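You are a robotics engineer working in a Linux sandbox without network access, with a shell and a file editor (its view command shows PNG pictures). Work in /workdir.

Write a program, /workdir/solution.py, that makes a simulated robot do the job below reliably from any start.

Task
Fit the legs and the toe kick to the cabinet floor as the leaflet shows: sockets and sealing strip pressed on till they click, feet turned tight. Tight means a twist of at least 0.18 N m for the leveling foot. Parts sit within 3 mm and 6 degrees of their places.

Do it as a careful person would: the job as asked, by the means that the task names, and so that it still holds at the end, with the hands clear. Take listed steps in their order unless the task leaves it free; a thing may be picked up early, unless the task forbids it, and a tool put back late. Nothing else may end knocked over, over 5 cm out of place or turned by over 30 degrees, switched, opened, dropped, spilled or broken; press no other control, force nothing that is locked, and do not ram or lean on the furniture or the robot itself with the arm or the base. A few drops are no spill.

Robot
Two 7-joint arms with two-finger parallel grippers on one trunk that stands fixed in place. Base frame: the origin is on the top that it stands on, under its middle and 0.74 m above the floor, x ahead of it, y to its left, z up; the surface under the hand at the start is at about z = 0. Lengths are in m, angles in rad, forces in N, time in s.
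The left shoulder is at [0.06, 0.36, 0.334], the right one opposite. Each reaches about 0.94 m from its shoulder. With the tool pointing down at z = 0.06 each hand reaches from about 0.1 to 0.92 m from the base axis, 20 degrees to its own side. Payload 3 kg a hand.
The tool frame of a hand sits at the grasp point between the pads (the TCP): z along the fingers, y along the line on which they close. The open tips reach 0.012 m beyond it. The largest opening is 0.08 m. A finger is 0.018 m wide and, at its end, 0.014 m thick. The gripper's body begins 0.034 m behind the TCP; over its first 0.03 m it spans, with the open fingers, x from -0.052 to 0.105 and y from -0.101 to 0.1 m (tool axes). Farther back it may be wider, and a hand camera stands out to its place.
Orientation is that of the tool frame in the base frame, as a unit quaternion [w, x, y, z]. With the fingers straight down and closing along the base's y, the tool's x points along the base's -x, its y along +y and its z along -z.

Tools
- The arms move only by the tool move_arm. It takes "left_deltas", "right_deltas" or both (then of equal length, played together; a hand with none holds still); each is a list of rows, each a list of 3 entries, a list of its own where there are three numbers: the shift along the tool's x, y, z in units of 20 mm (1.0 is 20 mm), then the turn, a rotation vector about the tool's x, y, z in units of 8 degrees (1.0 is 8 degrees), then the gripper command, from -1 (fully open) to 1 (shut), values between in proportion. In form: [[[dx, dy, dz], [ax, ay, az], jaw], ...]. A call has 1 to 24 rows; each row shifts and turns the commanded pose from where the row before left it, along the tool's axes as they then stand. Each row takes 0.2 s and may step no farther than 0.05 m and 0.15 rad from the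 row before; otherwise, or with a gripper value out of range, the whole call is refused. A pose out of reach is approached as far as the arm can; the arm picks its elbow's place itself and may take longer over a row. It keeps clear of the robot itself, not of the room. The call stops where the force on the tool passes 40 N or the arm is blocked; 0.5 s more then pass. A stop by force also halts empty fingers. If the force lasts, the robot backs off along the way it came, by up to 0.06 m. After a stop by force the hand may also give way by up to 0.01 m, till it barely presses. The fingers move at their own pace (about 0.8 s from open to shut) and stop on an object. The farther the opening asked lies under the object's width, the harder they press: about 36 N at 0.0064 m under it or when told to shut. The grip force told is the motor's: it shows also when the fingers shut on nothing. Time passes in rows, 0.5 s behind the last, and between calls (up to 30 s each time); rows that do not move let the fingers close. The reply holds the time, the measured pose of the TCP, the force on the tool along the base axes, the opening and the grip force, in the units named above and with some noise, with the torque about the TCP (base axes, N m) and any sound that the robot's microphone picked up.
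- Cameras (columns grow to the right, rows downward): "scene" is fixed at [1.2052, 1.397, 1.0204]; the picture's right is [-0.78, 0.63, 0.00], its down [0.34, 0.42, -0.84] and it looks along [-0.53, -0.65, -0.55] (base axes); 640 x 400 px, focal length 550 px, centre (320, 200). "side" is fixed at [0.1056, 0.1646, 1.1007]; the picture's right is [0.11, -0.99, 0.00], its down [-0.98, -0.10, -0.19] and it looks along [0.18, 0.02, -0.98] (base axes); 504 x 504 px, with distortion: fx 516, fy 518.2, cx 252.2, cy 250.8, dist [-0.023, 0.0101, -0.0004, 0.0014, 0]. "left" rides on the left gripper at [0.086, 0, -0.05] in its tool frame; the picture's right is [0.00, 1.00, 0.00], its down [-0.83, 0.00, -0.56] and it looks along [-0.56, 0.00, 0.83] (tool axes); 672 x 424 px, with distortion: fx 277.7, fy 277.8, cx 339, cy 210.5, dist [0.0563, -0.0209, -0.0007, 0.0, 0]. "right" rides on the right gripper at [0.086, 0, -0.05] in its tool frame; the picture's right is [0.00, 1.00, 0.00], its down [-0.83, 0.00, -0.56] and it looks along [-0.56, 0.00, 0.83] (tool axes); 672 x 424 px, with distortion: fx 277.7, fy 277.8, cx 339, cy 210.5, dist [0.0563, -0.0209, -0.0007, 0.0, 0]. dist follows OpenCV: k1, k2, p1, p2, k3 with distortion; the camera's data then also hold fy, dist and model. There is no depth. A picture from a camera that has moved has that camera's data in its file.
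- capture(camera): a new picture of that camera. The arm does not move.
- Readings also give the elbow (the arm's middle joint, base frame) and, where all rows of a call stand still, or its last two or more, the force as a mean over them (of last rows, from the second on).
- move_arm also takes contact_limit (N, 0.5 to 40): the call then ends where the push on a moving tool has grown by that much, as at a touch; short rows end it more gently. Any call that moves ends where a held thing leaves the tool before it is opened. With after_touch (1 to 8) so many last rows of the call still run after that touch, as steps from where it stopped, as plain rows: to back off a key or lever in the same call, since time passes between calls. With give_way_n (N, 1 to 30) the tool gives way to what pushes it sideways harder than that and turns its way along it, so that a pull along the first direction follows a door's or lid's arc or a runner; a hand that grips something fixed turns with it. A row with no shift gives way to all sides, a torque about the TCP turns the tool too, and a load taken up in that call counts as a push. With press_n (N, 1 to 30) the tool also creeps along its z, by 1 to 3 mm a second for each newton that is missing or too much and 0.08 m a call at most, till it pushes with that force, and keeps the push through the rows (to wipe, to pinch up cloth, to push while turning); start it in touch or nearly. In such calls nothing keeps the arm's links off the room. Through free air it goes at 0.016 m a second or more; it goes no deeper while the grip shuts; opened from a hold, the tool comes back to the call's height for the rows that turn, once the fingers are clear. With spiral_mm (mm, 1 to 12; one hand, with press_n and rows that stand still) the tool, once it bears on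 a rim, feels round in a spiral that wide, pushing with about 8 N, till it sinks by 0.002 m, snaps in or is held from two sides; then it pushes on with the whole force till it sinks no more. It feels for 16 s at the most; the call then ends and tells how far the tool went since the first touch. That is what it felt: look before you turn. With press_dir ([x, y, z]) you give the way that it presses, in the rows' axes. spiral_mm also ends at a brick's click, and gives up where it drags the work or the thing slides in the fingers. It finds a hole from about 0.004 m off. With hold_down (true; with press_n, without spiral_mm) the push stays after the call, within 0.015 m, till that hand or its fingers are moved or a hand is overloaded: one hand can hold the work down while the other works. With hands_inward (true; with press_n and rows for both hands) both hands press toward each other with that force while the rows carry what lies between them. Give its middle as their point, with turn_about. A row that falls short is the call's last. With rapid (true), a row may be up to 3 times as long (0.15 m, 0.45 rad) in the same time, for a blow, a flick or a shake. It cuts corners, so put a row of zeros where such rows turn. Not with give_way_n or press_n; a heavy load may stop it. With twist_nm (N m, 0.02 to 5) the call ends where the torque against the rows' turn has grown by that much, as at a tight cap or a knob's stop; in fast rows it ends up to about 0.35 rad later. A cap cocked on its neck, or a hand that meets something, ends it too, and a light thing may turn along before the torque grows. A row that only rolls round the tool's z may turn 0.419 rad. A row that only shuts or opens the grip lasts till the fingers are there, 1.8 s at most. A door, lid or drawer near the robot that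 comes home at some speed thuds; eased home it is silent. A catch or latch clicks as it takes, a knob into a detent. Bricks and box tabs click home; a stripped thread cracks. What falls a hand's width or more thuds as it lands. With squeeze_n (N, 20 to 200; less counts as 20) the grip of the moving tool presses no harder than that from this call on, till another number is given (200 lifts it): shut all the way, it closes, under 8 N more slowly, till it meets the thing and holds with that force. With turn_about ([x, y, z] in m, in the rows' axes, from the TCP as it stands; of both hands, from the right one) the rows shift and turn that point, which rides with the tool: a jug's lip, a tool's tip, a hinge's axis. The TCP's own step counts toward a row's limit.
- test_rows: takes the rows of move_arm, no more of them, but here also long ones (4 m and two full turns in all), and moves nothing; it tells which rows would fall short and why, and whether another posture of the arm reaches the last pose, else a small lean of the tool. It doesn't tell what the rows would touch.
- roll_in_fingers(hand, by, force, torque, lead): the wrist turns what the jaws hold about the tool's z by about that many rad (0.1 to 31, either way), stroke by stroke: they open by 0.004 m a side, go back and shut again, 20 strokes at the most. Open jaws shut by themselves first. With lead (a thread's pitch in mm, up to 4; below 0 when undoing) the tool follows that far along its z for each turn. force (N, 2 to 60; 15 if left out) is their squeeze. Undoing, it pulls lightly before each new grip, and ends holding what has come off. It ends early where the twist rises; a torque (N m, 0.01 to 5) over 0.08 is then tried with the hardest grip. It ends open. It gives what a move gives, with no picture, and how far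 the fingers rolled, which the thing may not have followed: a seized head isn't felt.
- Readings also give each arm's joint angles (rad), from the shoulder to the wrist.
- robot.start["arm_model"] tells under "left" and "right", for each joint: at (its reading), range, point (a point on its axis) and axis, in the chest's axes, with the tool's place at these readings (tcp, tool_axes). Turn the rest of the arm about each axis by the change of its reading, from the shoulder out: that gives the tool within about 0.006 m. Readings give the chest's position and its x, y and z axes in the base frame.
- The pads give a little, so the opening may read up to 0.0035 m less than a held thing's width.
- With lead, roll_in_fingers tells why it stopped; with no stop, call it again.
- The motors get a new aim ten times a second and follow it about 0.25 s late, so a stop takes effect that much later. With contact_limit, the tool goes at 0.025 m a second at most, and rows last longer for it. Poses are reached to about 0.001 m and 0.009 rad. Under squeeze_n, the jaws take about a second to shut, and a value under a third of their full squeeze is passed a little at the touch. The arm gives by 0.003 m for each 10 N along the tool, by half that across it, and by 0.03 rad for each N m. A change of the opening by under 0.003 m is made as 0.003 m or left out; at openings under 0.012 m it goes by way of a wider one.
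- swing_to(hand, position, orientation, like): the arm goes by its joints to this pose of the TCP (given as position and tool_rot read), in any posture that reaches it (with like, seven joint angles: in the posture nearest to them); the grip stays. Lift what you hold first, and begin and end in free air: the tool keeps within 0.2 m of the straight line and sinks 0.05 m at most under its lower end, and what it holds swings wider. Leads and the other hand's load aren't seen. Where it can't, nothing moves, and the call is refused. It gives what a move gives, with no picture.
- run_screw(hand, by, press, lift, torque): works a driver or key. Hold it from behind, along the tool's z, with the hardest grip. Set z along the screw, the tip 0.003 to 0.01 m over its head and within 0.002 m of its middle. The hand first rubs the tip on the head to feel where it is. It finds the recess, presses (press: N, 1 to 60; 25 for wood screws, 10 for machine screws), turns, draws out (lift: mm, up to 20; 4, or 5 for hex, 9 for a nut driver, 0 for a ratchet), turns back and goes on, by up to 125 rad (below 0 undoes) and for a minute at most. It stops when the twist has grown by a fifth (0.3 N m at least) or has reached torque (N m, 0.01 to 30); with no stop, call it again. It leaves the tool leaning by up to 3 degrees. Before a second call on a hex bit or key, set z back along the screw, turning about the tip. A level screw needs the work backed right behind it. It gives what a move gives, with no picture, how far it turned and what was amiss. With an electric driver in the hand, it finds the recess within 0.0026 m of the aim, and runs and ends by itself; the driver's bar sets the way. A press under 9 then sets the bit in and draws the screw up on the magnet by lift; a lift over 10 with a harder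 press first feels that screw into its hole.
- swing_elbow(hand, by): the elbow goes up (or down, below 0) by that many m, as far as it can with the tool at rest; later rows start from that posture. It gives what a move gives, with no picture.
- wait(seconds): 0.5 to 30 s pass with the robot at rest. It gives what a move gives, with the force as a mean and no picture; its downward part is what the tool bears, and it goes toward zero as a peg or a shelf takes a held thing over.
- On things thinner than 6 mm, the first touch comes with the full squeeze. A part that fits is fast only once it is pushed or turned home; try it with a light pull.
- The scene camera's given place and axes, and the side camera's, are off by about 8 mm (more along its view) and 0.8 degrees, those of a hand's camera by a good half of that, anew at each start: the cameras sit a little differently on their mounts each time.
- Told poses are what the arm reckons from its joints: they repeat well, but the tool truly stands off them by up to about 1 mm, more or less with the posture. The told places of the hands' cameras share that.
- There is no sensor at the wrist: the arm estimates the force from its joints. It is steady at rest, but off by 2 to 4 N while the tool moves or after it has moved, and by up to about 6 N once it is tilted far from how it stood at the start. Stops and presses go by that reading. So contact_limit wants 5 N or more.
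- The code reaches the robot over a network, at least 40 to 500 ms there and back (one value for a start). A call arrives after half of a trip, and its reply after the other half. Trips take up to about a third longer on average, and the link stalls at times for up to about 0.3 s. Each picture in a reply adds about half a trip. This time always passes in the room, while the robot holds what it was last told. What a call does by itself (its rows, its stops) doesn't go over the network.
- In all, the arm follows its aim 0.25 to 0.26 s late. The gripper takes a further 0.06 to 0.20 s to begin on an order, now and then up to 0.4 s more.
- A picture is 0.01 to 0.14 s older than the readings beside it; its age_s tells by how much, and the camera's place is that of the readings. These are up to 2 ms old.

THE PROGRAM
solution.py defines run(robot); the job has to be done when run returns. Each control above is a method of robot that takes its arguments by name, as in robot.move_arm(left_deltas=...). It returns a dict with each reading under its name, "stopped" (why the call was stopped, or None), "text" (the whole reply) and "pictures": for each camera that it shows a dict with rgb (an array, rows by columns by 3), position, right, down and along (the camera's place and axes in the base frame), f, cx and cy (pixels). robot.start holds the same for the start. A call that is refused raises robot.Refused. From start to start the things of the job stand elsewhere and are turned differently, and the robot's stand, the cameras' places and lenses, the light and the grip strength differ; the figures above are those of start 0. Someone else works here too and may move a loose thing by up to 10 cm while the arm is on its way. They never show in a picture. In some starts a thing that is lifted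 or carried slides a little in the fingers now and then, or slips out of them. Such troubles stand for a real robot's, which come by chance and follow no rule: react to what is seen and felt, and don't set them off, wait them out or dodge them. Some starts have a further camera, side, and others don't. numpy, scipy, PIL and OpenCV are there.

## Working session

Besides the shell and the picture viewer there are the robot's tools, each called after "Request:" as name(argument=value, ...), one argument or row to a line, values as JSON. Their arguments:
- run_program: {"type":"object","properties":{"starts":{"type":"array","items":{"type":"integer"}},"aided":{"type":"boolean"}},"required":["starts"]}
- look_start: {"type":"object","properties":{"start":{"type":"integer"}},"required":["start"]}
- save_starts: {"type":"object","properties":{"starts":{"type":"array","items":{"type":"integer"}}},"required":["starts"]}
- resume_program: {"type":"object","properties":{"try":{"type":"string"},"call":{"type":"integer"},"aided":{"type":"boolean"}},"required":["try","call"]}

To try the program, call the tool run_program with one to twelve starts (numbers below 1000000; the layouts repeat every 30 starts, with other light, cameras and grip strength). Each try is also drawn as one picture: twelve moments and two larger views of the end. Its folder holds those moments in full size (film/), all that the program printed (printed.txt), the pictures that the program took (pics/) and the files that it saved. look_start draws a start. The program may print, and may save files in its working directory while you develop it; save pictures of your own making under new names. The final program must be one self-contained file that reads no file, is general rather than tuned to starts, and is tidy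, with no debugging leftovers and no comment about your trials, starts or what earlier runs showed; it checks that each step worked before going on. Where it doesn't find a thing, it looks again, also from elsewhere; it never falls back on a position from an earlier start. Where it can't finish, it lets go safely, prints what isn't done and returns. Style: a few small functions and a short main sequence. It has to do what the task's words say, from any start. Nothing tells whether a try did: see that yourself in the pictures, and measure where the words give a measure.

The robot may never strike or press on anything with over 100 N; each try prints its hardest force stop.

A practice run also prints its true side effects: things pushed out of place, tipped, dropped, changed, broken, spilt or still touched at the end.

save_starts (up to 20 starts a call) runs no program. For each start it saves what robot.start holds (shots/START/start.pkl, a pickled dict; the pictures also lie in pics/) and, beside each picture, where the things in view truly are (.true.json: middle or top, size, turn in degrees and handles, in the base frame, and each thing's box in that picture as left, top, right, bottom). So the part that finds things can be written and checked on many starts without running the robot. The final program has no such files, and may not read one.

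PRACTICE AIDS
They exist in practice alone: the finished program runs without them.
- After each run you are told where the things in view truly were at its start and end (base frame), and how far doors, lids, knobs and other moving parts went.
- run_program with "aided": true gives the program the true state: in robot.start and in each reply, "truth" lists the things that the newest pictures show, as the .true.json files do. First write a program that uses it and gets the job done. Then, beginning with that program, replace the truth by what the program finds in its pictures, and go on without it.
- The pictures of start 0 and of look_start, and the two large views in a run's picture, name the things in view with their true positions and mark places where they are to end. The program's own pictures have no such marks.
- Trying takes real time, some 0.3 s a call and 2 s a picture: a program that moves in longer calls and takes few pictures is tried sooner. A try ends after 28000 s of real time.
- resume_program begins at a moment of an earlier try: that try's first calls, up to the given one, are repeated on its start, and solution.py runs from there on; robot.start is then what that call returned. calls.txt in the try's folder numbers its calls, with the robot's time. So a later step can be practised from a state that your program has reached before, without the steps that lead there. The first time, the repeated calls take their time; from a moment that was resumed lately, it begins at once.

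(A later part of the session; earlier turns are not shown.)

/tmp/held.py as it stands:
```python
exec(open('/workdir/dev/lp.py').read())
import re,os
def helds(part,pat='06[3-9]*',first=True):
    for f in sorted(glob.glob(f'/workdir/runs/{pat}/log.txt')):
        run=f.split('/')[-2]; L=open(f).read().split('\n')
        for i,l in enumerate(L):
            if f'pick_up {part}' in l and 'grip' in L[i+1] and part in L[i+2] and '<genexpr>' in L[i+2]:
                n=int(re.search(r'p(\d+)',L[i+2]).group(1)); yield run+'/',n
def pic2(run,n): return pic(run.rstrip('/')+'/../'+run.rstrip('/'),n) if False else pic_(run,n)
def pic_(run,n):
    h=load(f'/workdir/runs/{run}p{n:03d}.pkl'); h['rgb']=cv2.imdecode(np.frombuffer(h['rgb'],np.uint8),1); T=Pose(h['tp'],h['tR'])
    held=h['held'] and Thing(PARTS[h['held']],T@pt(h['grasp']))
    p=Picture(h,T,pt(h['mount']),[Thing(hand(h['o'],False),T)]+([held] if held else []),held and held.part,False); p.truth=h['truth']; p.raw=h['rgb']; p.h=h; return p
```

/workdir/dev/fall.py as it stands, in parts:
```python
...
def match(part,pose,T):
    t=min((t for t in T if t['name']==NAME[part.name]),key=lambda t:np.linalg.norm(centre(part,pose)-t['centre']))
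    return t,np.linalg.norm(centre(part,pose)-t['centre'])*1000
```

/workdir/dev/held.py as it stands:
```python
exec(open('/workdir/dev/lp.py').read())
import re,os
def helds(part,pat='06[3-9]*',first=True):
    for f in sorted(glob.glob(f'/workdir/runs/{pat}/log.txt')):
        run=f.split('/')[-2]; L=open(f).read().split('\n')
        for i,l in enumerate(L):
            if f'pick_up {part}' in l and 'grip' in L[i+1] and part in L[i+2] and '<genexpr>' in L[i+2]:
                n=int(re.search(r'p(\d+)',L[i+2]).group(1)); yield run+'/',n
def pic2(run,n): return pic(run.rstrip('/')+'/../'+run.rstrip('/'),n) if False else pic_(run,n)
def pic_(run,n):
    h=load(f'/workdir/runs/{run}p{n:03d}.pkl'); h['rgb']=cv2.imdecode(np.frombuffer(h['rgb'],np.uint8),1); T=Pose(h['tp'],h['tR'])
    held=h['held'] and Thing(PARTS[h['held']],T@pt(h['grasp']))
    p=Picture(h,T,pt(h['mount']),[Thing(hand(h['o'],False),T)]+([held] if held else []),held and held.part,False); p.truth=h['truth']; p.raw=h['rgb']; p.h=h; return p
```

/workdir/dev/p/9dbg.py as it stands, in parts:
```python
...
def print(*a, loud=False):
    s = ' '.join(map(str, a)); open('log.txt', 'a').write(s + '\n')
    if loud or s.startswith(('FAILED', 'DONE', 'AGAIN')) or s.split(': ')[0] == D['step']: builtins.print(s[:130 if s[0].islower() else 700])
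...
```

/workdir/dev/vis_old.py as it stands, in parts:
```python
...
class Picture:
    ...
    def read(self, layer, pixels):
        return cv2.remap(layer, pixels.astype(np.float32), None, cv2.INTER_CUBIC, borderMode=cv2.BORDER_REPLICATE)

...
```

```bash
cd /workdir/dev; cat p/9dbg.py build.py exp1.py lp.py
```

```text
import pickle, time, traceback, builtins
def print(*a, loud=False):
    s = ' '.join(map(str, a)); open('log.txt', 'a').write(s + '\n')
    if loud or s.startswith(('FAILED', 'DONE', 'AGAIN')) or s.split(': ')[0] == D['step']: builtins.print(s[:130 if s[0].islower() else 700])
np.set_printoptions(precision=1, suppress=True, linewidth=200)
D = dict(n=0, calls=0, truth=None, step='')
PARTS = {p.name: p for p in list(globals().values()) if isinstance(p, Part) and p is not LEAFLET}
NAME = {'socket': 'leg socket', 'tube': 'leg tube', 'clip': 'toe kick clip', 'foot': 'leveling foot', 'toe kick': 'toe kick', 'grille': 'vent grille', 'sealing strip': 'sealing strip'}
def ps(p): return '%s %.1f t%.1f' % (p.place * 1000, p.yaw, np.degrees(np.arccos(min(1, abs(p.axes[2, 2])))))
def tp(p): return None if p is None else (p.place.tolist(), p.axes.tolist())
def pt(t): return None if t is None else Pose(t[0], np.array(t[1]))
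def near(name, place):
    T = [t for t in D['truth'] or [] if t['name'] == NAME.get(name)]
    if not T: return ''
    t = min(T, key=lambda t: np.linalg.norm(np.array(t['centre']) - place)); return 'TRUE %s y%s t%s z%s' % (t['centre'], t['yaw'], t['tilt'], t['foot_top_z'])
class Spy:
    def __init__(s, r): s.r = r; s.start = r.start; s.Refused = r.Refused
    def __getattr__(s, name):
        def call(**k):
            D['calls'] += 1
            try: r = getattr(s.r, name)(**k)
            except s.r.Refused as e: print('    REFUSED', name, str(e)[:150]); raise
            if name == 'capture': D['shot'] = r['pictures'][k['camera']]; D['truth'] = r.get('truth')
            else:
                extra = [l[:200] for l in r['text'].split('\n') if not l.startswith(('left_', 'right_', 'chest', 'clock', 'left joints', 'right joints', 'stops so far'))]
                if extra or r['stopped']: print('    #%d' % D['calls'], name, extra or r['stopped'], *([np.array(k['position']) * 1000, np.round(k['like'], 2).tolist(), r[k['hand'] + '_position'], r[k['hand'] + '_joint angles']] if name == 'swing_to' else []))
            return r
        return call
def wrap(owner, name, after):
    f = owner[name] if isinstance(owner, dict) else getattr(owner, name)
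    def g(*a, **k):
        r = f(*a, **k); after(r, *a, **k); return r
    g.__name__ = name
    owner.__setitem__(name, g) if isinstance(owner, dict) else setattr(owner, name, g)
def saw(p, arm, *a):
    D['n'] += 1; s = dict(D['shot']); s['rgb'] = cv2.imencode('.png', s['rgb'])[1].tobytes()
    s.update(tp=arm.pose.place, tR=arm.pose.axes, o=arm.opening, truth=D['truth'], mount=tp(arm.mount), held=arm.held and arm.held.part.name, grasp=tp(arm.grasp), step=D['step'])
    pickle.dump(s, open('p%03d.pkl' % D['n'], 'wb'))
wrap(Arm, 'look', saw)
import sys
def fitted_(r, part, pictures, pose, *a, **k):
    who = sys._getframe(2).f_code.co_name
    if who not in ('sightings', '<listcomp>', '<genexpr>', 'check_grasp', 'lying'):
        d = pose.inverse() @ r[0]; print('   p%d' % D['n'], who, part.name, '%.2f' % r[1], 'd', (r[0].place - pose.place) * 1000, np.degrees(turn_of(d.axes)), '->', ps(r[0]), near(part.name, r[0].place))
wrap(globals(), 'fit', fitted_)
_cg = check_grasp
def check_grasp(arm, picture):
    was = arm.pose @ arm.grasp; _cg(arm, picture); now = arm.pose @ arm.grasp
    print('   p%d held' % D['n'], arm.held.part.name, '%.2f' % fit(arm.held.part, [picture], now, (1,), reaches=(2,))[1], 'd', (now.place - was.place) * 1000, np.degrees(turn_of((was.inverse() @ now).axes)), '->', ps(now), near(arm.held.part.name, now.place))
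_pick = pick_up
def pick_up(arm, th, tool, w, o):
    g = (arm.goal or tool) @ arm.grasp.inverse(); print('   pick', 'FALLEN' * th.fallen, ps(tool), 'w', w, 'ease %.2f' % ease(arm, tool, o, th), 'to %.0f ease %.2f' % (g.yaw, ease(arm, g, w + 0.01, th))); _pick(arm, th, tool, w, o)
def pf(p): return '%s axis %s tilt %.0f' % (p.place * 1000, np.round(p.axes[:, 2] * 10, 1), p.tilt)
wrap(globals(), 'strays', lambda r, *a: print('   p%d strays' % D['n'], [(p[:2] * 1000).round().tolist() for p in r[:4]]))
wrap(globals(), 'lying', lambda r, part, pics, point, known: print('   p%d lying' % D['n'], part.name, len(pics), 'views at', point * 1000, '%.2f' % r[1], pf(r[0].pose), near(part.name, point)))
wrap(Arm, 'feel', lambda r, arm: print('    feel', ps(arm.pose), arm.reply['stopped']))
wrap(globals(), 'find_floor', lambda r, arm: print('   floor', ps(arm.floor), arm.mount.place * 1000))
wrap(globals(), 'survey', lambda r, arm: [print('   ', t.part.name, ps(t.pose), near(t.part.name, t.pose.place)) for t in arm.scene if t.part in STOCK[arm.side] and t.part in (CLIP, GRILLE, KICK, STRIP) and not t.fitted] + [print('   ', {q.name: len(loose(arm, q)) for q in STOCK[arm.side]})])
wrap(globals(), 'twist', lambda r, h, t, s: print('    twist %.0f' % (s.yaw - t.pose.yaw), t.reply[h.side + '_torque']))
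wrap(globals(), 'square_clip', lambda r, a, leg: print('    leaflet clearance %.1f' % (1000 * min(Thing(hand(0.04), a.aim).gap(t) for t in a.scene if t.part is STAND))))
for n in ('sink', 'press'): wrap(Arm, n, lambda r, arm, pose, n=n, **k: print('   ', n, r if n == 'press' else '%.1f' % (r * 1000), 'off', (arm.pose.place - pose.place) * 1000, 'f', np.array(arm.reply[arm.side + '_contact_force'])))
wrap(Arm, 'grip', lambda r, arm, w: w == 0 and print('    grip %.1f' % (arm.opening * 1000), arm.reply[arm.side + '_finger_force']))
def state(L, R):
    return dict(table=[None if a.table is None else cv2.imencode('.png', np.uint8(a.table.clip(0, 255)))[1].tobytes() for a in (L, R)], scene=[(t.part.name, tp(t.pose), t.fitted) for t in L.scene if t.fitted or not t.fallen], calls=D['calls'], n=D['n'], model=L.robot.start['arm_model'],
                arms=[(a.jaw, tp(a.mount), tp(a.floor), tp(a.aim)) for a in (L, R)])
def run(robot):
    first = 0; scene = []
    if RESUME:
        first, S = RESUME; robot.start.update(robot.wait(seconds=0.5)); robot.start['pictures'] = {s: dict(position=[0, 0, 0], right=[1, 0, 0], down=[0, 1, 0], along=[0, 0, 1]) for s in ('left', 'right')}; robot.start['arm_model'] = S['model']; D['calls'] = S['calls'] + 1; D['n'] = S['n']
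        for n, p, f in S['scene']: scene.append(Thing(PARTS[n], pt(p))); scene[-1].fitted = f
    robot = Spy(robot); L, R = Arm(robot, 'left', scene), Arm(robot, 'right', scene)
    if RESUME:
        for a, (j, m, f, aim) in zip((L, R), S['arms']): a.jaw, a.mount, a.floor, a.aim = j, pt(m), pt(f), pt(aim)
        for a, t in zip((L, R), S.get('table', ())): a.table = t and cv2.imdecode(np.frombuffer(t, np.uint8), 0).astype(float)
    t0 = time.time(); c0 = time.process_time()
    for i, (step, *args) in list(enumerate(steps(L, R)))[first:LAST]:
        pickle.dump(state(L, R), open('state%02d.pkl' % i, 'wb')); D['step'] = step.__name__
        print('STEP', i, step.__name__, 'call', D['calls'], 'real %.0f cpu %.0f' % (time.time() - t0, time.process_time() - c0))
        try: ok = attempt((L, R), step, *args)
        except Exception as e: print('FAILED', traceback.format_exc()[-600:]); ok = False
        if not ok:
            print('FAILED', i, step.__name__)
            for a in (L, R): a.look(); print(ps(a.pose), a.opening, a.reply[a.side + '_joint angles'])
            break
    if LAST is None or not ok:
        for a in (L, R): withdraw(a)
    if ok: print('DONE real %.0f' % (time.time() - t0))
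import sys,glob,pickle,re
# build.py [last] [run_dir step]
src=''.join(open(f).read() for f in sorted(glob.glob('/workdir/dev/p/[1-8]*.py')))
last=sys.argv[1] if len(sys.argv)>1 else 'None'
if last=='final': open('/workdir/solution.py','w').write(src.rstrip()+'\n'); sys.exit()
res=None
if len(sys.argv)>2:
    k=int(sys.argv[3]); res=(k,pickle.load(open(f'/workdir/runs/{sys.argv[2]}/state{k:02d}.pkl','rb'))); print('resume call',res[1]['calls'])
open('/workdir/solution.py','w').write(src+f'\nRESUME={res!r}\nLAST={last}\n'+open('/workdir/dev/p/9dbg.py').read())

import os, random
_steps = steps
START = int(os.getcwd().split('start')[-1]); RND = random.Random(START + SEED); T0 = time.time()
class Enough(BaseException): pass
def fall(arm, way):
    rows = [[(way @ arm.aim.axes / 0.02).tolist(), [0, 0, 0], -1] for i in range(3)]
    print('DROP', arm.held.part.name, ps(arm.pose @ arm.grasp), way * 1000, 'real %.0f' % (time.time() - T0)); DROPS[arm.held.part.name] -= 1
    arm.jaw = -1
    with contextlib.suppress(Trouble): arm.play(rows, None); arm.move(arm.aim + UP * 0.03)
    arm.grip(0); raise Trouble('dropped')
_offer = offer
def offer(arm, goal, aside, target=None):
    if DROPS.get(arm.held.part.name, 0) > 0: SKIP[0] -= 1
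    if DROPS.get(arm.held.part.name, 0) > 0 and SKIP[0] < 0:
        end = goal @ arm.grasp.inverse() + aside
        if RND.random() < LIFT: fall(arm, UP * 0.008)
        f = RND.uniform(0.1, 0.9); a = arm.aim; _sw = arm.swing; log = []
        def sw(pose, joints):
            way = (pose.place - arm.aim.place) * (1, 1, 0); n = np.linalg.norm(way)
            j = arm.joints * (1 - f) + joints * f; _sw(arm.forward(j)[0], j); fall(arm, way / n * RND.uniform(0.01, 0.03))
        arm.swing = sw
        try: arm.travel(end)
        finally: del arm.swing
        fall(arm, UP * 0)
    return _offer(arm, goal, aside, target)
_look = Arm.look
def look_(arm, *a):
    if time.time() - T0 > LIMIT: raise Enough()
    return _look(arm, *a)
Arm.look = look_
_run = run
def run(robot):
    try: _run(robot)
    except Enough: print('FAILED time is up')
KIND, SKIP = KINDS.get(START, (None, 0)); DROPS = {KIND: 1}; SKIP = [SKIP]
if KIND == 'spiral':
    old = Thing.__init__
    def init(self, *a, **k):
        old(self, *a, **k)
        if self.part in (SOCKET, TUBE, CLIP, FOOT): self.nudges = itertools.chain([heading(RND.uniform(0, 360)) * RND.uniform(0.0015, 0.003)], self.nudges)
    Thing.__init__ = init
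import pickle,glob,time,sys
exec(''.join(open(f).read() for f in sorted(glob.glob('/workdir/dev/p/[1-8]*.py'))))
np.set_printoptions(precision=2,suppress=True,linewidth=200)
PARTS={p.name:p for p in list(globals().values()) if isinstance(p,Part)}
def load(f): return pickle.load(open(f,'rb'))
def pt(t): return None if t is None else Pose(t[0],np.array(t[1]))
def ps(p): return '%s %.1f t%.1f' % (p.place * 1000, p.yaw, np.degrees(np.arccos(min(1, abs(p.axes[2, 2])))))
def pic(run,n,mount=None):
    h=load(glob.glob(f'/workdir/runs/{run}*/p{n:03d}.pkl')[0]); h['rgb']=cv2.imdecode(np.frombuffer(h['rgb'],np.uint8),1); T=Pose(h['tp'],h['tR'])
    held=h['held'] and Thing(PARTS[h['held']],T@pt(h['grasp']))
    p=Picture(h,T,pt(h['mount']) if mount is None else mount,[Thing(hand(h['o'],False),T)]+([held] if held else []),held and held.part,False); p.truth=h['truth']; p.raw=h['rgb']; p.tool=T; p.h=h; return p
_s=open('/workdir/dev/ld.py').read(); exec(_s[_s.index('def draw'):_s.index('NAME=')])
def full(p,items=(),sc=1): return draw(p,items,sc,2000)
class Rb: pass
def restore(run,k):
    S=load(f'/workdir/runs/{run}/state{k:02d}.pkl'); rb=Rb(); rb.start=load('/workdir/shots/0/start.pkl'); scene=[]
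    for n,p,f in S['scene']: scene.append(Thing(STAND if n=='leaflet' else PARTS[n],pt(p))); scene[-1].fitted=f
    A=[Arm(rb,s,scene) for s in ('left','right')]
    for a,(j,m,f,aim) in zip(A,S['arms']): a.jaw,a.mount,a.floor,a.aim=j,pt(m),pt(f),pt(aim)
    return A
```

```bash
cd /workdir/runs; ls | tail -14; awk '/STEP 5 /,0' 071_start5/log.txt | cut -c1-260 | head -80
```

```text
070_start7
070_start9
071_start1
071_start10
071_start13
071_start16
071_start17
071_start19
071_start3
071_start35
071_start4
071_start41
071_start5
071_start6
STEP 5 fit_socket call 138 real 685 cpu 105
   pick  [259.9 459.9  37. ] 52.5 t30.0 w 0.038 ease 1.02 to -15 ease 1.03
   p34 pick_up socket 0.90 d [-0.  -0.1  0. ] [0. 0. 0.] -> [259.9 459.8  15. ] -0.0 t0.0 TRUE [0.26, 0.46, 0.023] y0.0 t0 z[0.003, 0.042]
    grip 38.1 32.0
DROP socket [300.6 331.7  78.1] 1.2 t0.3 [  4.1 -19.3   0. ] real 750
    grip 0.0 23.0
fit_socket: dropped
   p38 survey tube 0.78 d [ 0.1 -0.  -0.2] [0. 0. 0.] -> [455.  539.8  -0.2] -0.0 t0.0 TRUE [0.455, 0.54, 0.038] y0.0 t0 z[0.0, 0.075]
   p38 survey tube 0.68 d [ 0.2 -0.1 -0.9] [0. 0. 0.] -> [390.1 539.7  -0.9] -0.0 t0.0 TRUE [0.39, 0.54, 0.038] y0.0 t0 z[0.0, 0.075]
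   p38 survey tube 0.72 d [-0.3 -0.2 -1.1] [0. 0. 0.] -> [259.9 540.   -1.1] -0.0 t0.0 TRUE [0.26, 0.54, 0.038] y0.0 t0 z[0.0, 0.075]
   p38 survey tube 0.73 d [ 0.  -0.1 -1.3] [0. 0. 0.] -> [325.1 539.9  -1.3] -0.0 t0.0 TRUE [0.325, 0.54, 0.038] y0.0 t0 z[0.0, 0.075]
   p38 survey clip 0.91 d [-0.5  0.2 -1.4] [ 0.  0. -0.] -> [202.6 593.8  -1.4] 6.6 t0.0 TRUE [0.213, 0.595, 0.012] y-84.0 t0 z[0.0, 0.023]
   p38 survey clip 0.88 d [ 0.  -0.1  0.3] [0.  0.  0.1] -> [364.3 617.    0.3] -32.5 t0.0 TRUE [0.373, 0.612, 0.012] y-122.0 t0 z[0.0, 0.023]
   p38 survey grille 0.71 d [ 0.4  0.3 -2.2] [ 0.   0.  -0.1] -> [534.4 635.2  -2.2] -2.9 t0.0 TRUE [0.534, 0.635, 0.025] y-3.0 t0 z[0.0, 0.051]
   p41 strays [[318.0, 320.0], [422.0, -160.0], [50.0, 528.0], [286.0, 104.0]]
   p43 lying socket 2 views at [318. 320.  25.] 0.37 [318.9 322.5  38.4] axis [-8.2 -0.6  5.7] tilt 56 TRUE [0.313, 0.323, 0.038] y-77.0 t33 z[0.004, 0.071]
    clip [203.  593.6   0. ] 6.7 t0.0 TRUE [0.213, 0.595, 0.012] y-84.0 t0 z[0.0, 0.023]
    clip [364.3 617.1   0. ] -32.6 t0.0 TRUE [0.373, 0.612, 0.012] y-122.0 t0 z[0.0, 0.023]
    grille [534.  634.9   0. ] -2.8 t0.0 TRUE [0.534, 0.635, 0.025] y-3.0 t0 z[0.0, 0.051]
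    {'socket': 0, 'tube': 4, 'clip': 2, 'grille': 1}
fit_socket: no socket lies where it can be taken
   p47 survey tube 0.81 d [-0.  -0.  -0.2] [0. 0. 0.] -> [260.  540.2  -0.2] -0.0 t0.0 TRUE [0.26, 0.54, 0.038] y0.0 t0 z[0.0, 0.075]
   p47 survey tube 0.79 d [ 0.7 -0.2 -1.1] [0. 0. 0.] -> [455.1 540.   -1.1] -0.0 t0.0 TRUE [0.455, 0.54, 0.038] y0.0 t0 z[0.0, 0.075]
   p47 survey tube 0.75 d [ 0.2 -0.2 -0.9] [0. 0. 0.] -> [389.8 540.   -0.9] -0.0 t0.0 TRUE [0.39, 0.54, 0.038] y0.0 t0 z[0.0, 0.075]
   p47 survey tube 0.75 d [ 0.  -0.2 -0.7] [0. 0. 0.] -> [324.7 539.9  -0.7] -0.0 t0.0 TRUE [0.325, 0.54, 0.038] y0.0 t0 z[0.0, 0.075]
   p47 survey clip 0.92 d [-0. -0.  0.] [0.  0.  0.1] -> [364.2 617.3   0. ] -32.1 t0.0 TRUE [0.373, 0.612, 0.012] y-122.0 t0 z[0.0, 0.023]
   p47 survey clip 0.94 d [-0.1  0.2 -0.8] [ 0.  0. -0.] -> [202.7 593.7  -0.8] 6.4 t0.0 TRUE [0.213, 0.595, 0.012] y-84.0 t0 z[0.0, 0.023]
   p47 survey grille 0.76 d [ 0.5  0.2 -1.6] [ 0.  0. -0.] -> [534.5 635.4  -1.6] -2.8 t0.0 TRUE [0.534, 0.635, 0.025] y-3.0 t0 z[0.0, 0.051]
   p50 strays [[314.0, 316.0], [146.0, 440.0], [698.0, 668.0], [158.0, 668.0]]
   p52 lying socket 2 views at [314. 316.  25.] 0.39 [312.5 323.   30.8] axis [ 0.3  0.  10. ] tilt 2 TRUE [0.313, 0.323, 0.038] y-77.0 t33 z[0.004, 0.071]
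    clip [364.2 617.3   0. ] -32.2 t0.0 TRUE [0.373, 0.612, 0.012] y-122.0 t0 z[0.0, 0.023]
    clip [202.8 593.5   0. ] 6.4 t0.0 TRUE [0.213, 0.595, 0.012] y-84.0 t0 z[0.0, 0.023]
    grille [534.  635.2   0. ] -2.8 t0.0 TRUE [0.534, 0.635, 0.025] y-3.0 t0 z[0.0, 0.051]
    {'socket': 0, 'tube': 4, 'clip': 2, 'grille': 1}
fit_socket: no socket lies where it can be taken
   p56 survey tube 0.77 d [ 0.2 -0.1 -0.8] [0. 0. 0.] -> [455.  540.1  -0.8] -0.0 t0.0 TRUE [0.455, 0.54, 0.038] y0.0 t0 z[0.0, 0.075]
   p56 survey tube 0.73 d [-0.1 -0.1 -0.7] [0. 0. 0.] -> [324.7 540.1  -0.7] -0.0 t0.0 TRUE [0.325, 0.54, 0.038] y0.0 t0 z[0.0, 0.075]
   p56 survey tube 0.74 d [ 0.2 -0.1 -1. ] [0. 0. 0.] -> [389.8 540.   -1. ] -0.0 t0.0 TRUE [0.39, 0.54, 0.038] y0.0 t0 z[0.0, 0.075]
   p56 survey tube 0.72 d [ 0. -0.  0.] [0. 0. 0.] -> [260.1 540.3   0. ] -0.0 t0.0 TRUE [0.26, 0.54, 0.038] y0.0 t0 z[0.0, 0.075]
   p56 survey clip 0.92 d [-0.  -0.1  0.6] [0.  0.  0.1] -> [364.1 617.5   0.6] -32.0 t0.0 TRUE [0.373, 0.612, 0.012] y-122.0 t0 z[0.0, 0.023]
   p56 survey clip 0.86 d [-0.4  0.  -1.4] [0. 0. 0.] -> [202.4 593.9  -1.4] 6.9 t0.0 TRUE [0.213, 0.595, 0.012] y-84.0 t0 z[0.0, 0.023]
   p56 survey grille 0.74 d [-0.2 -0.1  0.7] [0. 0. 0.] -> [534.1 635.2   0.7] -2.9 t0.0 TRUE [0.534, 0.635, 0.025] y-3.0 t0 z[0.0, 0.051]
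   p59 strays [[698.0, -80.0], [310.0, 316.0], [582.0, -236.0], [630.0, -280.0]]
    #217 move_arm ['left hand out of reach, approached as far as the arm can: row 6 (row 6: the arm is stretched; short by 0.023 m and 0.0 rad)']
fit_socket: the left arm stopped: out of reach
    #218 move_arm ['left hand out of reach, approached as far as the arm can: row 2 (row 2: the arm is stretched; short by 0.011 m and 0.0 rad)']
   p65 survey tube 0.80 d [ 0.1 -0.  -0.4] [0. 0. 0.] -> [455.2 540.2  -0.4] -0.0 t0.0 TRUE [0.455, 0.54, 0.038] y0.0 t0 z[0.0, 0.075]
   p65 survey tube 0.72 d [ 0.2 -0.1 -0.9] [0. 0. 0.] -> [390.2 540.   -0.9] -0.0 t0.0 TRUE [0.39, 0.54, 0.038] y0.0 t0 z[0.0, 0.075]
   p65 survey tube 0.74 d [-0.  -0.1 -0.8] [0. 0. 0.] -> [325.2 540.1  -0.8] -0.0 t0.0 TRUE [0.325, 0.54, 0.038] y0.0 t0 z[0.0, 0.075]
   p65 survey tube 0.72 d [-0.1 -0.  -0.5] [0. 0. 0.] -> [260.5 540.2  -0.5] -0.0 t0.0 TRUE [0.26, 0.54, 0.038] y0.0 t0 z[0.0, 0.075]
   p65 survey clip 0.93 d [-0.1 -0.1  0.9] [0.  0.  0.2] -> [364.3 617.3   0.9] -31.9 t0.0 TRUE [0.373, 0.612, 0.012] y-122.0 t0 z[0.0, 0.023]
   p65 survey clip 0.89 d [ 0.  0. -0.] [0. 0. 0.] -> [203.  593.9  -0. ] 6.8 t0.0 TRUE [0.213, 0.595, 0.012] y-84.0 t0 z[0.0, 0.023]
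   p65 survey grille 0.76 d [-0.2  0.1 -0.8] [0. 0. 0.] -> [534.7 635.5  -0.8] -2.9 t0.0 TRUE [0.534, 0.635, 0.025] y-3.0 t0 z[0.0, 0.051]
   p68 strays [[698.0, -80.0], [310.0, 316.0], [586.0, -236.0], [630.0, -276.0]]
    #239 move_arm ['left hand out of reach, approached as far as the arm can: row 6 (row 6: the arm is stretched; short by 0.023 m and 0.0 rad)']
fit_socket: the left arm stopped: out of reach
    #240 move_arm ['left hand out of reach, approached as far as the arm can: row 2 (row 2: the arm is stretched; short by 0.011 m and 0.0 rad)']
   p74 survey tube 0.83 d [ 0.2 -0.  -0.4] [0. 0. 0.] -> [454.9 540.3  -0.4] -0.0 t0.0 TRUE [0.455, 0.54, 0.038] y0.0 t0 z[0.0, 0.075]
   p74 survey tube 0.75 d [-0.  -0.1 -0.4] [0. 0. 0.] -> [324.9 540.2  -0.4] -0.0 t0.0 TRUE [0.325, 0.54, 0.038] y0.0 t0 z[0.0, 0.075]
   p74 survey tube 0.73 d [ 0.1 -0.1 -1. ] [0. 0. 0.] -> [389.9 540.1  -1. ] -0.0 t0.0 TRUE [0.39, 0.54, 0.038] y0.0 t0 z[0.0, 0.075]
   p74 survey tube 0.72 d [-0.  -0.  -0.3] [0. 0. 0.] -> [260.2 540.2  -0.3] -0.0 t0.0 TRUE [0.26, 0.54, 0.038] y0.0 t0 z[0.0, 0.075]
   p74 survey clip 0.93 d [-0.1 -0.1  0.8] [0.  0.  0.2] -> [364.  617.4   0.8] -31.8 t0.0 TRUE [0.373, 0.612, 0.012] y-122.0 t0 z[0.0, 0.023]
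   p74 survey clip 0.87 d [-0.2 -0.  -0.7] [0.  0.  0.2] -> [202.6 593.7  -0.7] 6.6 t0.0 TRUE [0.213, 0.595, 0.012] y-84.0 t0 z[0.0, 0.023]
   p74 survey grille 0.73 d [-0.1 -0.1  0.6] [0. 0. 0.] -> [534.  635.3   0.6] -2.8 t0.0 TRUE [0.534, 0.635, 0.025] y-3.0 t0 z[0.0, 0.051]
   p77 strays [[698.0, -76.0], [310.0, 316.0], [594.0, -244.0], [630.0, -276.0]]
    #267 move_arm ['left hand out of reach, approached as far as the arm can: row 1 (row 1: the arm is stretched; short by 0.007 m and 0.0 rad)']
fit_socket: the left arm stopped: out of reach
    #268 move_arm ['left hand out of reach, approached as far as the arm can: row 2 (row 2: the arm is stretched; short by 0.011 m and 0.0 rad)']
   p84 survey tube 0.82 d [ 0.3 -0.1 -0.8] [0. 0. 0.] -> [455.  540.2  -0.8] -0.0 t0.0 TRUE [0.455, 0.54, 0.038] y0.0 t0 z[0.0, 0.075]
   p84 survey tube 0.71 d [ 0.1 -0.1 -1.5] [0. 0. 0.] -> [390.  539.9  -1.5] -0.0 t0.0 TRUE [0.39, 0.54, 0.038] y0.0 t0 z[0.0, 0.075]
   p84 survey tube 0.73 d [-0.  -0.  -0.4] [0. 0. 0.] -> [260.  540.3  -0.4] -0.0 t0.0 TRUE [0.26, 0.54, 0.038] y0.0 t0 z[0.0, 0.075]
   p84 survey tube 0.74 d [-0.1 -0.  -1. ] [0. 0. 0.] -> [325.  540.1  -1. ] -0.0 t0.0 TRUE [0.325, 0.54, 0.038] y0.0 t0 z[0.0, 0.075]
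   p84 survey clip 0.93 d [-0.  -0.1  0.3] [0.  0.  0.1] -> [364.  617.3   0.3] -31.9 t0.0 TRUE [0.373, 0.612, 0.012] y-122.0 t0 z[0.0, 0.023]
   p84 survey clip 0.89 d [-0.3 -0.  -1.4] [0.  0.  0.3] -> [202.2 593.9  -1.4] 6.9 t0.0 TRUE [0.213, 0.595, 0.012] y-84.0 t0 z[0.0, 0.023]
   p84 survey grille 0.72 d [ 0.1  0.1 -0.4] [0. 0. 0.] -> [534.5 635.3  -0.4] -2.9 t0.0 TRUE [0.534, 0.635, 0.025] y-3.0 t0 z[0.0, 0.051]
   p87 strays [[698.0, -80.0], [310.0, 316.0], [590.0, -240.0], [630.0, -280.0]]
    #289 move_arm ['left hand out of reach, approached as far as the arm can: row 6 (row 6: the arm is stretched; short by 0.023 m and 0.0 rad)']
fit_socket: the left arm stopped: out of reach
    #290 move_arm ['left hand out of reach, approached as far as the arm can: row 2 (row 2: the arm is stretched; short by 0.011 m and 0.0 rad)']
   p93 survey tube 0.78 d [ 0.3 -0.  -0.9] [0. 0. 0.] -> [455.1 540.   -0.9] -0.0 t0.0 TRUE [0.455, 0.54, 0.038] y0.0 t0 z[0.0, 0.075]
```

```bash
cd /workdir/runs; for s in 10 17 35; do echo == $s; tail -60 071_start$s/log.txt | cut -c1-220 | awk '!seen[$0]++' | head -45; done
```

```text
== 10
fit_socket: the left arm stopped: stopped in row 4 (left hand): the held thing left the tool; the commanded pose is now the measured one
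   p36 survey socket 0.83 d [-0.1  0.1  0.3] [0. 0. 0.] -> [325.  459.1  15.3] -0.0 t0.0 TRUE [0.325, 0.46, 0.023] y-7.0 t0 z[0.003, 0.042]
   p36 survey socket 0.76 d [-0.1 -0.2 -0.5] [0. 0. 0.] -> [259.8 459.2  14.5] -0.0 t0.0 TRUE [0.26, 0.46, 0.023] y0.0 t0 z[0.003, 0.042]
   p36 survey tube 0.77 d [ 0.  -0.  -0.1] [0. 0. 0.] -> [454.9 539.9  -0.1] -0.0 t0.0 TRUE [0.455, 0.54, 0.038] y0.0 t0 z[0.0, 0.075]
   p36 survey tube 0.74 d [ 0.1 -0.1 -0.7] [0. 0. 0.] -> [325.1 539.9  -0.7] -0.0 t0.0 TRUE [0.325, 0.54, 0.038] y0.0 t0 z[0.0, 0.075]
   p36 survey tube 0.70 d [-0.1  0.   0.3] [0. 0. 0.] -> [389.6 540.1   0.3] -0.0 t0.0 TRUE [0.39, 0.54, 0.038] y0.0 t0 z[0.0, 0.075]
   p36 survey tube 0.66 d [ 0.1 -0.   0.2] [0. 0. 0.] -> [260.  540.6   0.2] -0.0 t0.0 TRUE [0.26, 0.54, 0.038] y0.0 t0 z[0.0, 0.075]
   p36 survey clip 0.86 d [-0.2 -0.   1.2] [0.  0.  0.1] -> [383.9 596.3   1.2] -2.0 t0.0 TRUE [0.394, 0.596, 0.012] y-92.0 t0 z[0.0, 0.023]
   p36 survey clip 0.80 d [-0.5  0.7 -3. ] [0.  0.  0.3] -> [198.  632.4  -3. ] 1.9 t0.0 TRUE [0.208, 0.632, 0.012] y-89.0 t0 z[0.0, 0.023]
   p36 survey grille 0.79 d [ 0.1  0.2 -1. ] [0.  0.  0.1] -> [501.3 610.9  -1. ] -14.5 t0.0 TRUE [0.502, 0.611, 0.025] y-14.0 t0 z[0.0, 0.051]
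    clip [384.1 596.3   0. ] -2.1 t0.0 TRUE [0.394, 0.596, 0.012] y-92.0 t0 z[0.0, 0.023]
    clip [198.6 631.7   0. ] 1.6 t0.0 TRUE [0.208, 0.632, 0.012] y-89.0 t0 z[0.0, 0.023]
    grille [501.2 610.7   0. ] -14.6 t0.0 TRUE [0.502, 0.611, 0.025] y-14.0 t0 z[0.0, 0.051]
    {'socket': 2, 'tube': 4, 'clip': 2, 'grille': 1}
   pick  [325. 459.  37.] -52.5 t30.0 w 0.038 ease 1.02 to -8 ease 1.04
   p37 pick_up socket 0.98 d [0.1 0.6 0. ] [0. 0. 0.] -> [325.1 459.6  15. ] -0.0 t0.0 TRUE [0.325, 0.46, 0.023] y-7.0 t0 z[0.003, 0.042]
    grip 37.4 44.1
   p38 held socket 0.96 d [0.5 0.3 0.1] [-0. -0.  0.] -> [458.4 290.7  64.9] -7.8 t0.2 TRUE [0.458, 0.29, 0.072] y38.0 t0 z[0.053, 0.092]
   p38 offer hole 1.00 d [-0.   0.3  0. ] [0. 0. 0.] -> [422.9 295.2  18. ] -0.1 t0.0 
    sink -3.8 off [ 0.5  0.1 -3.8] f [-0.8  2.9  6.7]
    #152 move_arm ['heard: snap']
    press True off [0.3 0.1 0.9] f [ 1.9  1.3 -2.2]
STEP 5 fit_socket call 155 real 917 cpu 159
   pick  [259.9 459.4  37. ] 52.5 t30.0 w 0.038 ease 1.02 to -15 ease 1.03
   p39 pick_up socket 0.92 d [0.  0.5 0. ] [0. 0. 0.] -> [259.9 459.9  15. ] -0.0 t0.0 TRUE [0.26, 0.46, 0.023] y0.0 t0 z[0.003, 0.042]
    grip 37.9 43.4
   p40 held socket 0.96 d [-0.3  0.5  0.1] [-0.  0. -0.] -> [296.4 286.7  65.4] -14.9 t0.2 TRUE [0.296, 0.286, 0.073] y-67.0 t0 z[0.053, 0.092]
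   p40 offer hole 1.00 d [-0.1  0.1  0. ] [0. 0. 0.] -> [262.8 295.3  18. ] -0.1 t0.0 
    sink -5.0 off [ 0.5  0.1 -5. ] f [1.6 2.3 2.4]
    #177 move_arm ['heard: snap']
    press True off [0.2 0.  1. ] f [ 1.8  1.4 -4.3]
STEP 6 fit_tube call 180 real 983 cpu 167
   pick  [454.9 539.9  60. ] 52.5 t0.0 w 0.028 ease 1.04 to -15 ease 1.04
   p41 pick_up tube 0.91 d [-0.7 -0.2  0. ] [0. 0. 0.] -> [454.2 539.7   0. ] -0.0 t0.0 TRUE [0.455, 0.54, 0.038] y0.0 t0 z[0.0, 0.075]
    grip 27.1 43.6
DROP tube [516.2 296.   71.1] 15.3 t0.2 [  0.1 -28.5   0. ] real 1052
    grip 0.0 34.5
fit_tube: dropped
   p45 survey tube 0.71 d [ 0.  0. -0.] [0. 0. 0.] -> [389.5 539.7  -0. ] -0.0 t0.0 TRUE [0.39, 0.54, 0.038] y0.0 t0 z[0.0, 0.075]
   p45 survey tube 0.69 d [0.2 0.2 0.7] [0. 0. 0.] -> [260.  540.2   0.7] -0.0 t0.0 TRUE [0.26, 0.54, 0.038] y0.0 t0 z[0.0, 0.075]
   p45 survey tube 0.68 d [-0.  -0.  -0.2] [0. 0. 0.] -> [324.8 539.8  -0.2] -0.0 t0.0 TRUE [0.325, 0.54, 0.038] y0.0 t0 z[0.0, 0.075]
   p45 survey clip 0.85 d [-0.1 -0.1  1.7] [0.  0.  0.1] -> [383.7 595.8   1.7] -2.2 t0.0 TRUE [0.394, 0.596, 0.012] y-92.0 t0 z[0.0, 0.023]
   p45 survey clip 0.80 d [ 0.  -0.   0.4] [ 0.  0. -0.] -> [198.8 631.7   0.4] 1.2 t0.0 TRUE [0.208, 0.632, 0.012] y-89.0 t0 z[0.0, 0.023]
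   p45 survey grille 0.74 d [ 0.   0.1 -0.7] [ 0.  0. -0.] -> [501.2 610.6  -0.7] -14.5 t0.0 TRUE [0.502, 0.611, 0.025] y-14.0 t0 z[0.0, 0.051]
   p48 strays [[546.0, 204.0], [686.0, -32.0], [638.0, 668.0], [422.0, 272.0]]
== 17
   p30 pick_up socket 0.90 d [0.3 1.2 0. ] [0. 0. 0.] -> [390.9 460.7  15. ] -0.0 t0.0 TRUE [0.39, 0.46, 0.023] y0.0 t0 z[0.003, 0.042]
    grip 38.0 31.6
   p31 held socket 0.71 d [-0.7  0.3  0.6] [-0. -0. -0.] -> [297.   94.8  65.6] 0.0 t0.3 TRUE [0.297, 0.095, 0.072] y-82.0 t0 z[0.053, 0.092]
   p31 offer hole 1.00 d [ 0.5 -0.7  0. ] [0. 0. 0.] -> [263.5  94.4  18. ] -0.2 t0.0 
    sink -5.0 off [-0.1  0.4 -5. ] f [-0.8  0.7  5.1]
    #108 move_arm ['heard: snap']
    press True off [0.  0.3 1.9] f [-0.2  0.8  1.5]
STEP 4 fit_socket call 111 real 611 cpu 92
   pick  [325.6 459.6  37. ] -52.5 t30.0 w 0.038 ease 1.02 to -8 ease 1.04
   p32 pick_up socket 0.99 d [0.7 0.1 0. ] [0. 0. 0.] -> [326.3 459.8  15. ] -0.0 t0.0 TRUE [0.325, 0.46, 0.023] y0.0 t0 z[0.003, 0.042]
   p33 held socket 0.92 d [-0.1  0.2  0.8] [-0.  0.  0.] -> [458.1 290.3  65.7] -7.5 t0.1 TRUE [0.457, 0.29, 0.073] y45.0 t0 z[0.053, 0.093]
   p33 offer hole 1.00 d [ 0.2 -0.   0. ] [0. 0. 0.] -> [423.8 294.6  18. ] -0.2 t0.0 
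    sink -3.8 off [ 0.4 -0.1 -3.8] f [-2.   0.2  8.4]
    #133 move_arm ['heard: snap']
    press True off [0.3 0.2 1.2] f [ 2.3  2.5 -1.7]
STEP 5 fit_socket call 136 real 680 cpu 108
   pick  [260.4 459.6  37. ] 52.5 t30.0 w 0.038 ease 1.02 to -15 ease 1.03
   p34 pick_up socket 0.93 d [0.2 0.9 0. ] [0. 0. 0.] -> [260.6 460.6  15. ] -0.0 t0.0 TRUE [0.26, 0.46, 0.023] y0.0 t0 z[0.003, 0.042]
    grip 38.0 32.0
   p35 held socket 0.95 d [-0.   0.4  0.4] [-0. -0.  0.] -> [297.1 286.3  64.8] -14.9 t0.2 TRUE [0.296, 0.287, 0.072] y-67.0 t0 z[0.053, 0.092]
   p35 offer hole 1.00 d [-0.  -0.3  0. ] [0. 0. 0.] -> [263.6 294.8  18. ] -0.2 t0.0 
    sink -5.2 off [ 0.4  0.  -5.2] f [-0.4 -1.9  4.7]
    #158 move_arm ['heard: snap']
    press True off [ 0.5 -0.1  0.1] f [ 1.6 -2.7  1.2]
STEP 6 fit_tube call 161 real 766 cpu 118
   pick  [456.  540.1  60. ] -150.0 t0.0 w 0.028 ease 1.04 to 157 ease 1.04
   p36 pick_up tube 0.96 d [-0.6 -0.4  0. ] [0. 0. 0.] -> [455.4 539.8   0. ] -0.0 t0.0 TRUE [0.455, 0.54, 0.038] y0.0 t0 z[0.0, 0.075]
    grip 27.5 32.0
   p37 held tube 0.91 d [-0.1 -0.2  1.2] [-0.  0. -0.] -> [389.4 107.1  81.1] 157.3 t0.2 TRUE [0.39, 0.108, 0.117] y-53.0 t0 z[0.08, 0.155]
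   p37 offer socket 0.99 d [-0.3  0.4  0. ] [-0.  0. -0.] -> [422.4  94.5  18. ] 157.3 t0.0 TRUE [0.423, 0.095, 0.026] y-165.0 t0 z[0.006, 0.045]
    sink -5.8 off [ 0.2 -0.2 -5.8] f [ 0.4 -2.7  2.1]
    sink 1.3 off [ 0.6 -0.1  1.3] f [-1.3  0.  15.4]
STEP 7 fit_tube call 185 real 862 cpu 130
   pick  [390.9 540.   60. ] 52.5 t0.0 w 0.028 ease 1.04 to 127 ease 1.04
   p38 pick_up tube 0.94 d [-0.3  0.4  0. ] [0. 0. 0.] -> [390.6 540.4   0. ] -0.0 t0.0 TRUE [0.39, 0.54, 0.038] y0.0 t0 z[0.0, 0.075]
    grip 27.3 32.1
    #196 swing_to ['stopped (left hand): the held thing left the tool; the commanded pose is now the measured one'] [242.3 122.2 140. ] [0.94, -0.33, -0.03, 3.04, -0.02, 0.44, -3.13] [0.3997, 0.5116, 0.1218] [-0.449, -0.
fit_tube: the left arm stopped: stopped (left hand): the held thing left the tool; the commanded pose is now the measured one
   p42 survey tube 0.81 d [-0.1 -0.  -0.3] [0. 0. 0.] -> [260.5 540.3  -0.3] -0.0 t0.0 TRUE [0.26, 0.54, 0.038] y0.0 t0 z[0.0, 0.075]
   p42 survey tube 0.74 d [-0.  -0.1 -0.6] [0. 0. 0.] -> [325.5 540.1  -0.6] -0.0 t0.0 TRUE [0.325, 0.54, 0.038] y0.0 t0 z[0.0, 0.075]
   p42 survey clip 0.91 d [ 0.  -0.   0.1] [ 0.  0. -0.] -> [172.5 613.4   0.1] 20.5 t0.0 TRUE [0.181, 0.616, 0.012] y-69.0 t0 z[0.0, 0.023]
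   p42 survey clip 0.84 d [ 0.  -0.1  0.3] [0.  0.  0.1] -> [319.8 624.2   0.3] -7.1 t0.0 TRUE [0.329, 0.623, 0.012] y-98.0 t0 z[0.0, 0.023]
   p42 survey grille 0.86 d [ 0.  0. -0.] [ 0.  0. -0.] -> [576.8 600.9  -0. ] -20.4 t0.0 TRUE [0.576, 0.602, 0.025] y-20.0 t0 z[0.0, 0.051]
   p45 strays [[358.0, 596.0], [662.0, -4.0], [250.0, -140.0], [510.0, -168.0]]
   p48 lying tube 3 views at [358. 596.  25.] 0.75 [392.2 597.9  14.8] axis [-10.   -0.9  -0.1] tilt 90 TRUE [0.354, 0.595, 0.014] y96.0 t90 z[-0.005, 0.033]
== 35
STEP 18 set_foot call 483 real 1621 cpu 210
   pick  [332.2 -60.1  38. ] 45.0 t12.0 w 0.054 ease 1.04 to -135 ease 1.05
   p52 pick_up foot 0.65 d [-0.5 -0.1  0. ] [0. 0. 0.] -> [331.7 -60.1   3. ] -0.0 t0.0 TRUE [0.332, -0.06, 0.022] y0.0 t0 z[0.003, 0.04]
    grip 52.8 32.9
   p53 held foot 0.79 d [ 0.  -0.1 -0.1] [ 0. -0. -0.] -> [398.4 270.6 132.7] -135.1 t0.0 TRUE [0.398, 0.27, 0.151] y180.0 t0 z[0.132, 0.17]
   p53 offer tube 0.81 d [0.4 0.8 0. ] [0. 0. 0.] -> [423.6 295.8  23. ] -0.2 t0.0 TRUE [0.423, 0.295, 0.061] y22.0 t0 z[0.023, 0.098]
    sink -4.6 off [ 0.3  0.9 -4.6] f [-2.   0.2  2.2]
    sink 0.2 off [0.3 1.1 0.2] f [-2.3 -0.7  8.1]
STEP 19 run_down call 503 real 1682 cpu 221
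STEP 20 tighten call 537 real 1738 cpu 222
    grip 26.7 33.3
    grip 52.5 32.9
    twist 31 [0.41, -0.06, -0.72]
STEP 21 set_foot call 563 real 1779 cpu 222
   pick  [255.9 -59.8  38. ] 60.0 t12.0 w 0.054 ease 1.03 to 75 ease 1.05
   p54 pick_up foot 0.71 d [-1.1 -0.9  0. ] [0. 0. 0.] -> [254.8 -60.6   3. ] -0.0 t0.0 TRUE [0.255, -0.06, 0.022] y0.0 t0 z[0.003, 0.04]
    grip 52.5 32.8
    REFUSED swing_to it found no way there; nothing moved
   p55 held foot 0.80 d [-0.   0.8 -0.3] [ 0. -0. -0.] -> [271.8 329.9 132.7] 74.8 t0.1 TRUE [0.272, 0.33, 0.151] y15.0 t0 z[0.132, 0.17]
   p55 offer tube 0.72 d [-0.1 -0.5  0. ] [0. 0. 0.] -> [263.1 295.1  23. ] -0.2 t0.0 TRUE [0.263, 0.295, 0.061] y-60.0 t0 z[0.023, 0.098]
    sink -5.1 off [-0.2  0.2 -5.1] f [-1.  -0.5  3.4]
    sink 0.0 off [-0.2  0.8  0. ] f [-1.5 -1.7  9.6]
STEP 22 run_down call 583 real 1833 cpu 229
STEP 23 tighten call 617 real 1916 cpu 229
    grip 27.0 33.2
    grip 52.8 32.8
    twist 31 [0.28, -0.22, -0.42]
STEP 24 square_clip call 643 real 1970 cpu 230
    grip 15.0 32.7
    leaflet clearance 39.9
STEP 25 square_clip call 652 real 1992 cpu 231
    grip 15.0 33.2
    leaflet clearance 50.2
STEP 26 fit_kick call 660 real 2002 cpu 231
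   pick  [ 307.  -149.8   88. ] -0.2 t0.0 w 0.012 ease 0.86 to 90 ease -0.00
   p56 pick_up toe kick 0.97 d [-0.4  0.1  0. ] [ 0.   0.  -0.1] -> [ 379.6 -149.9    0. ] -0.2 t0.0 TRUE [0.38, -0.146, 0.046] y-180.0 t0 z[0.0, 0.092]
    grip 11.7 33.2
   p57 held toe kick 0.88 d [ 0.5  0.5 -2.1] [ 0.   0.  -0.5] -> [465.6 194.9 145.3] 89.2 t0.4 TRUE [0.461, 0.195, 0.192] y-91.0 t0 z[0.146, 0.239]
    sink 0.2 off [1.  0.5 0.2] f [1.7 0.2 2.8]
STEP 27 check_kick call 690 real 2066 cpu 235
STEP 28 fit_grille call 696 real 2073 cpu 236
   pick  [533.9 635.4  44. ] -2.8 t0.0 w 0.017 ease 1.05 to -90 ease 1.04
   p60 pick_up grille 0.77 d [-0.3  0.   0. ] [0.  0.  0.3] -> [533.6 635.5   0. ] -2.6 t0.0 TRUE [0.534, 0.635, 0.025] y-3.0 t0 z[0.0, 0.051]
    grip 16.2 32.6
    #707 swing_to ['stopped (left hand): the held thing left the tool; the commanded pose is now the measured one'] [431.5 194.9 188. ] [0.42, -0.17, 0.0, 2.69, 0.0, 0.62, -1.16] [0.5546, 0.495, 0.1877] [-0.22, 0.112, -0
```

```bash
cd /workdir/runs; python3 - <<'E'
import glob,re,collections
picks=collections.Counter(); slips=collections.defaultdict(list)
for f in sorted(glob.glob('0[3-7]*/log.txt')):
    step=None; n=0; L=open(f).read().split('\n')
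    for i,l in enumerate(L):
        m=re.match(r'STEP (\d+) (\w+)',l)
        if m: step=m[2]; k=m[1]
        if l.startswith('   pick'): picks[step]+=1; n+=1
        if 'left the tool' in l and l.startswith('    #') and not any('DROP' in x for x in L[max(0,i-2):i]):
            slips[step].append('%s:%s:%s'%(f.split('/')[0].replace('_start','/'),k,l.split()[1][:4]))
for s in picks: print(s,picks[s],len(slips[s]),' '.join(slips[s]))
E
```

```text
fit_clip 78 1 065/35:10:move
set_foot 136 0 
fit_kick 33 3 063/11:26:move 063/2:26:move 063/8:26:move
fit_grille 30 1 071/35:28:swin
fit_strip 29 0 
fit_socket 208 9 057/2:3:move 065/12:2:swin 065/12:3:move 065/17:5:move 065/38:3:move 065/38:4:swin 068/41:2:swin 071/10:4:move 071/4:4:move
fit_tube 168 7 065/17:6:move 065/17:7:move 070/10:3:swin 071/13:8:move 071/13:8:swin 071/13:8:swin 071/17:7:swin
drop 95 1 066/10:3:swin
```

```bash
cd /workdir/runs; tail -12 071_start35/log.txt | cut -c1-200; grep -a "lying" 071_start35/log.txt 071_start10/log.txt| cut -c1-200; cat ../dev/ly.py | head -60; ls 071_start35 | head -3;  ls 071_start35/film
```

```text
    grille [499.8 568.9  25.2] -21.3 t64.6 TRUE [0.509, 0.591, 0.015] y-21.0 t114 z[-0.003, 0.033]
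    {'socket': 0, 'tube': 0, 'clip': 0, 'grille': 1}
fit_grille: the grille lies where it cannot be taken
fit_grille: the grille lies where it cannot be taken
fit_grille: the grille lies where it cannot be taken
fit_grille: the grille lies where it cannot be taken
fit_grille: the grille lies where it cannot be taken
fit_grille: the grille lies where it cannot be taken
fit_grille: the grille lies where it cannot be taken
FAILED 28 fit_grille
[-269.7  829.6  410. ] 125.0 t0.1 0.0795 [-2.053, 0.038, -0.133, 1.82, 0.003, 1.285, -0.005]
[ 300.  -449.6  350.3] -0.0 t0.3 0.0801 [-0.354, -1.018, -0.003, 2.834, -0.002, 1.319, -0.358]
071_start35/log.txt:   p73 lying grille 6 views at [490. 596.  25.] 0.83 [499.8 568.9  25.2] axis [ 3.2  8.4 -4.3] tilt 115 TRUE [0.509, 0.591, 0.015] y-21.0 t114 z[-0.003, 0.033]
071_start10/log.txt:   p54 lying tube 6 views at [546. 204.  25.] 0.70 [558.7 249.   13.7] axis [-1.3 -9.9  0.1] tilt 89 TRUE [0.555, 0.212, 0.014] y173.0 t90 z[-0.005, 0.033]
exec(open('/workdir/dev/held.py').read())
def cases(pat='07*'):
    for f in sorted(glob.glob(f'/workdir/runs/{pat}/log.txt')):
        run=f.split('/')[-2]; step=0
        for l in open(f):
            if l.startswith('STEP'): step=int(l.split()[1])
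            m=re.match(r'\s+p(\d+) lying (\w+) (\d+) views at \[(.*?)\] (\S+) .*TRUE (\[.*?\]) y(\S+) t(\d+)',l)
            if m:
                pt_=np.array(m[4].split(),float)/1000; c=np.array(eval(m[6]))
                yield dict(run=run,step=step,n=int(m[1]),part=PARTS[m[2]],k=int(m[3]),point=pt_,c=c,yaw=float(m[7]),tilt=int(m[8]),there=np.linalg.norm((c-pt_)[:2])<0.05)
def setup(c):
    L,R=restore(c['run']+'/',c['step']); P=[pic_(c['run']+'/',n) for n in range(c['n']-c['k']+1,c['n']+1)]
    T=[t for p in P for t in p.truth]
    scene=[t for t in L.scene if t.part is not c['part'] or t.fitted or any(u['name']==NAME[t.part.name] and np.linalg.norm(np.array(u['centre'])[:2]-t.pose.place[:2])<0.012 and np.linalg.norm(np.array(u['centre'])-c['c'])>0.002 for u in T)]
    near=[t for t in scene if t.distance(c['point'])<0.12]
    for p in P: p.covers+=[t for t in L.scene if t.part is STAND]+near; p.layers=[p.hues,p.rgb]
    return P,near
NAME={'socket':'leg socket','tube':'leg tube','clip':'toe kick clip','foot':'leveling foot','toe kick':'toe kick','grille':'vent grille','sealing strip':'sealing strip'}
def centre(part,pose): return pose((part.points.min(0)+part.points.max(0))/2)
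def crop(p,point,items=(),sc=2,r=70):
    im=cv2.resize(p.raw,None,fx=sc,fy=sc,interpolation=cv2.INTER_CUBIC)
    for part,pose in items:
        for q in p.pixels(pose(p.outline(part,pose)[:,:3])): cv2.circle(im,tuple(np.int32((q+0.5)*sc)),1,(0,255,0),-1)
    u,v=p.pixels(point)*sc
    return cv2.getRectSubPix(im,(2*r*sc,2*r*sc),(float(u),float(v)))
def grid(rows,f='/tmp/m.png'):
    w=max(map(len,rows)); z=np.zeros_like(rows[0][0]); cv2.imwrite(f,np.vstack([np.hstack(list(r)+[z]*(w-len(r))) for r in rows])[...,::-1])
calls.txt
film
film.png
00_0s.png
01_39s.png
02_81s.png
03_149s.png
04_224s.png
05_341s.png
06_440s.png
07_615s.png
08_841s.png
09_1096s.png
10_1215s.png
11_1365s.png
```

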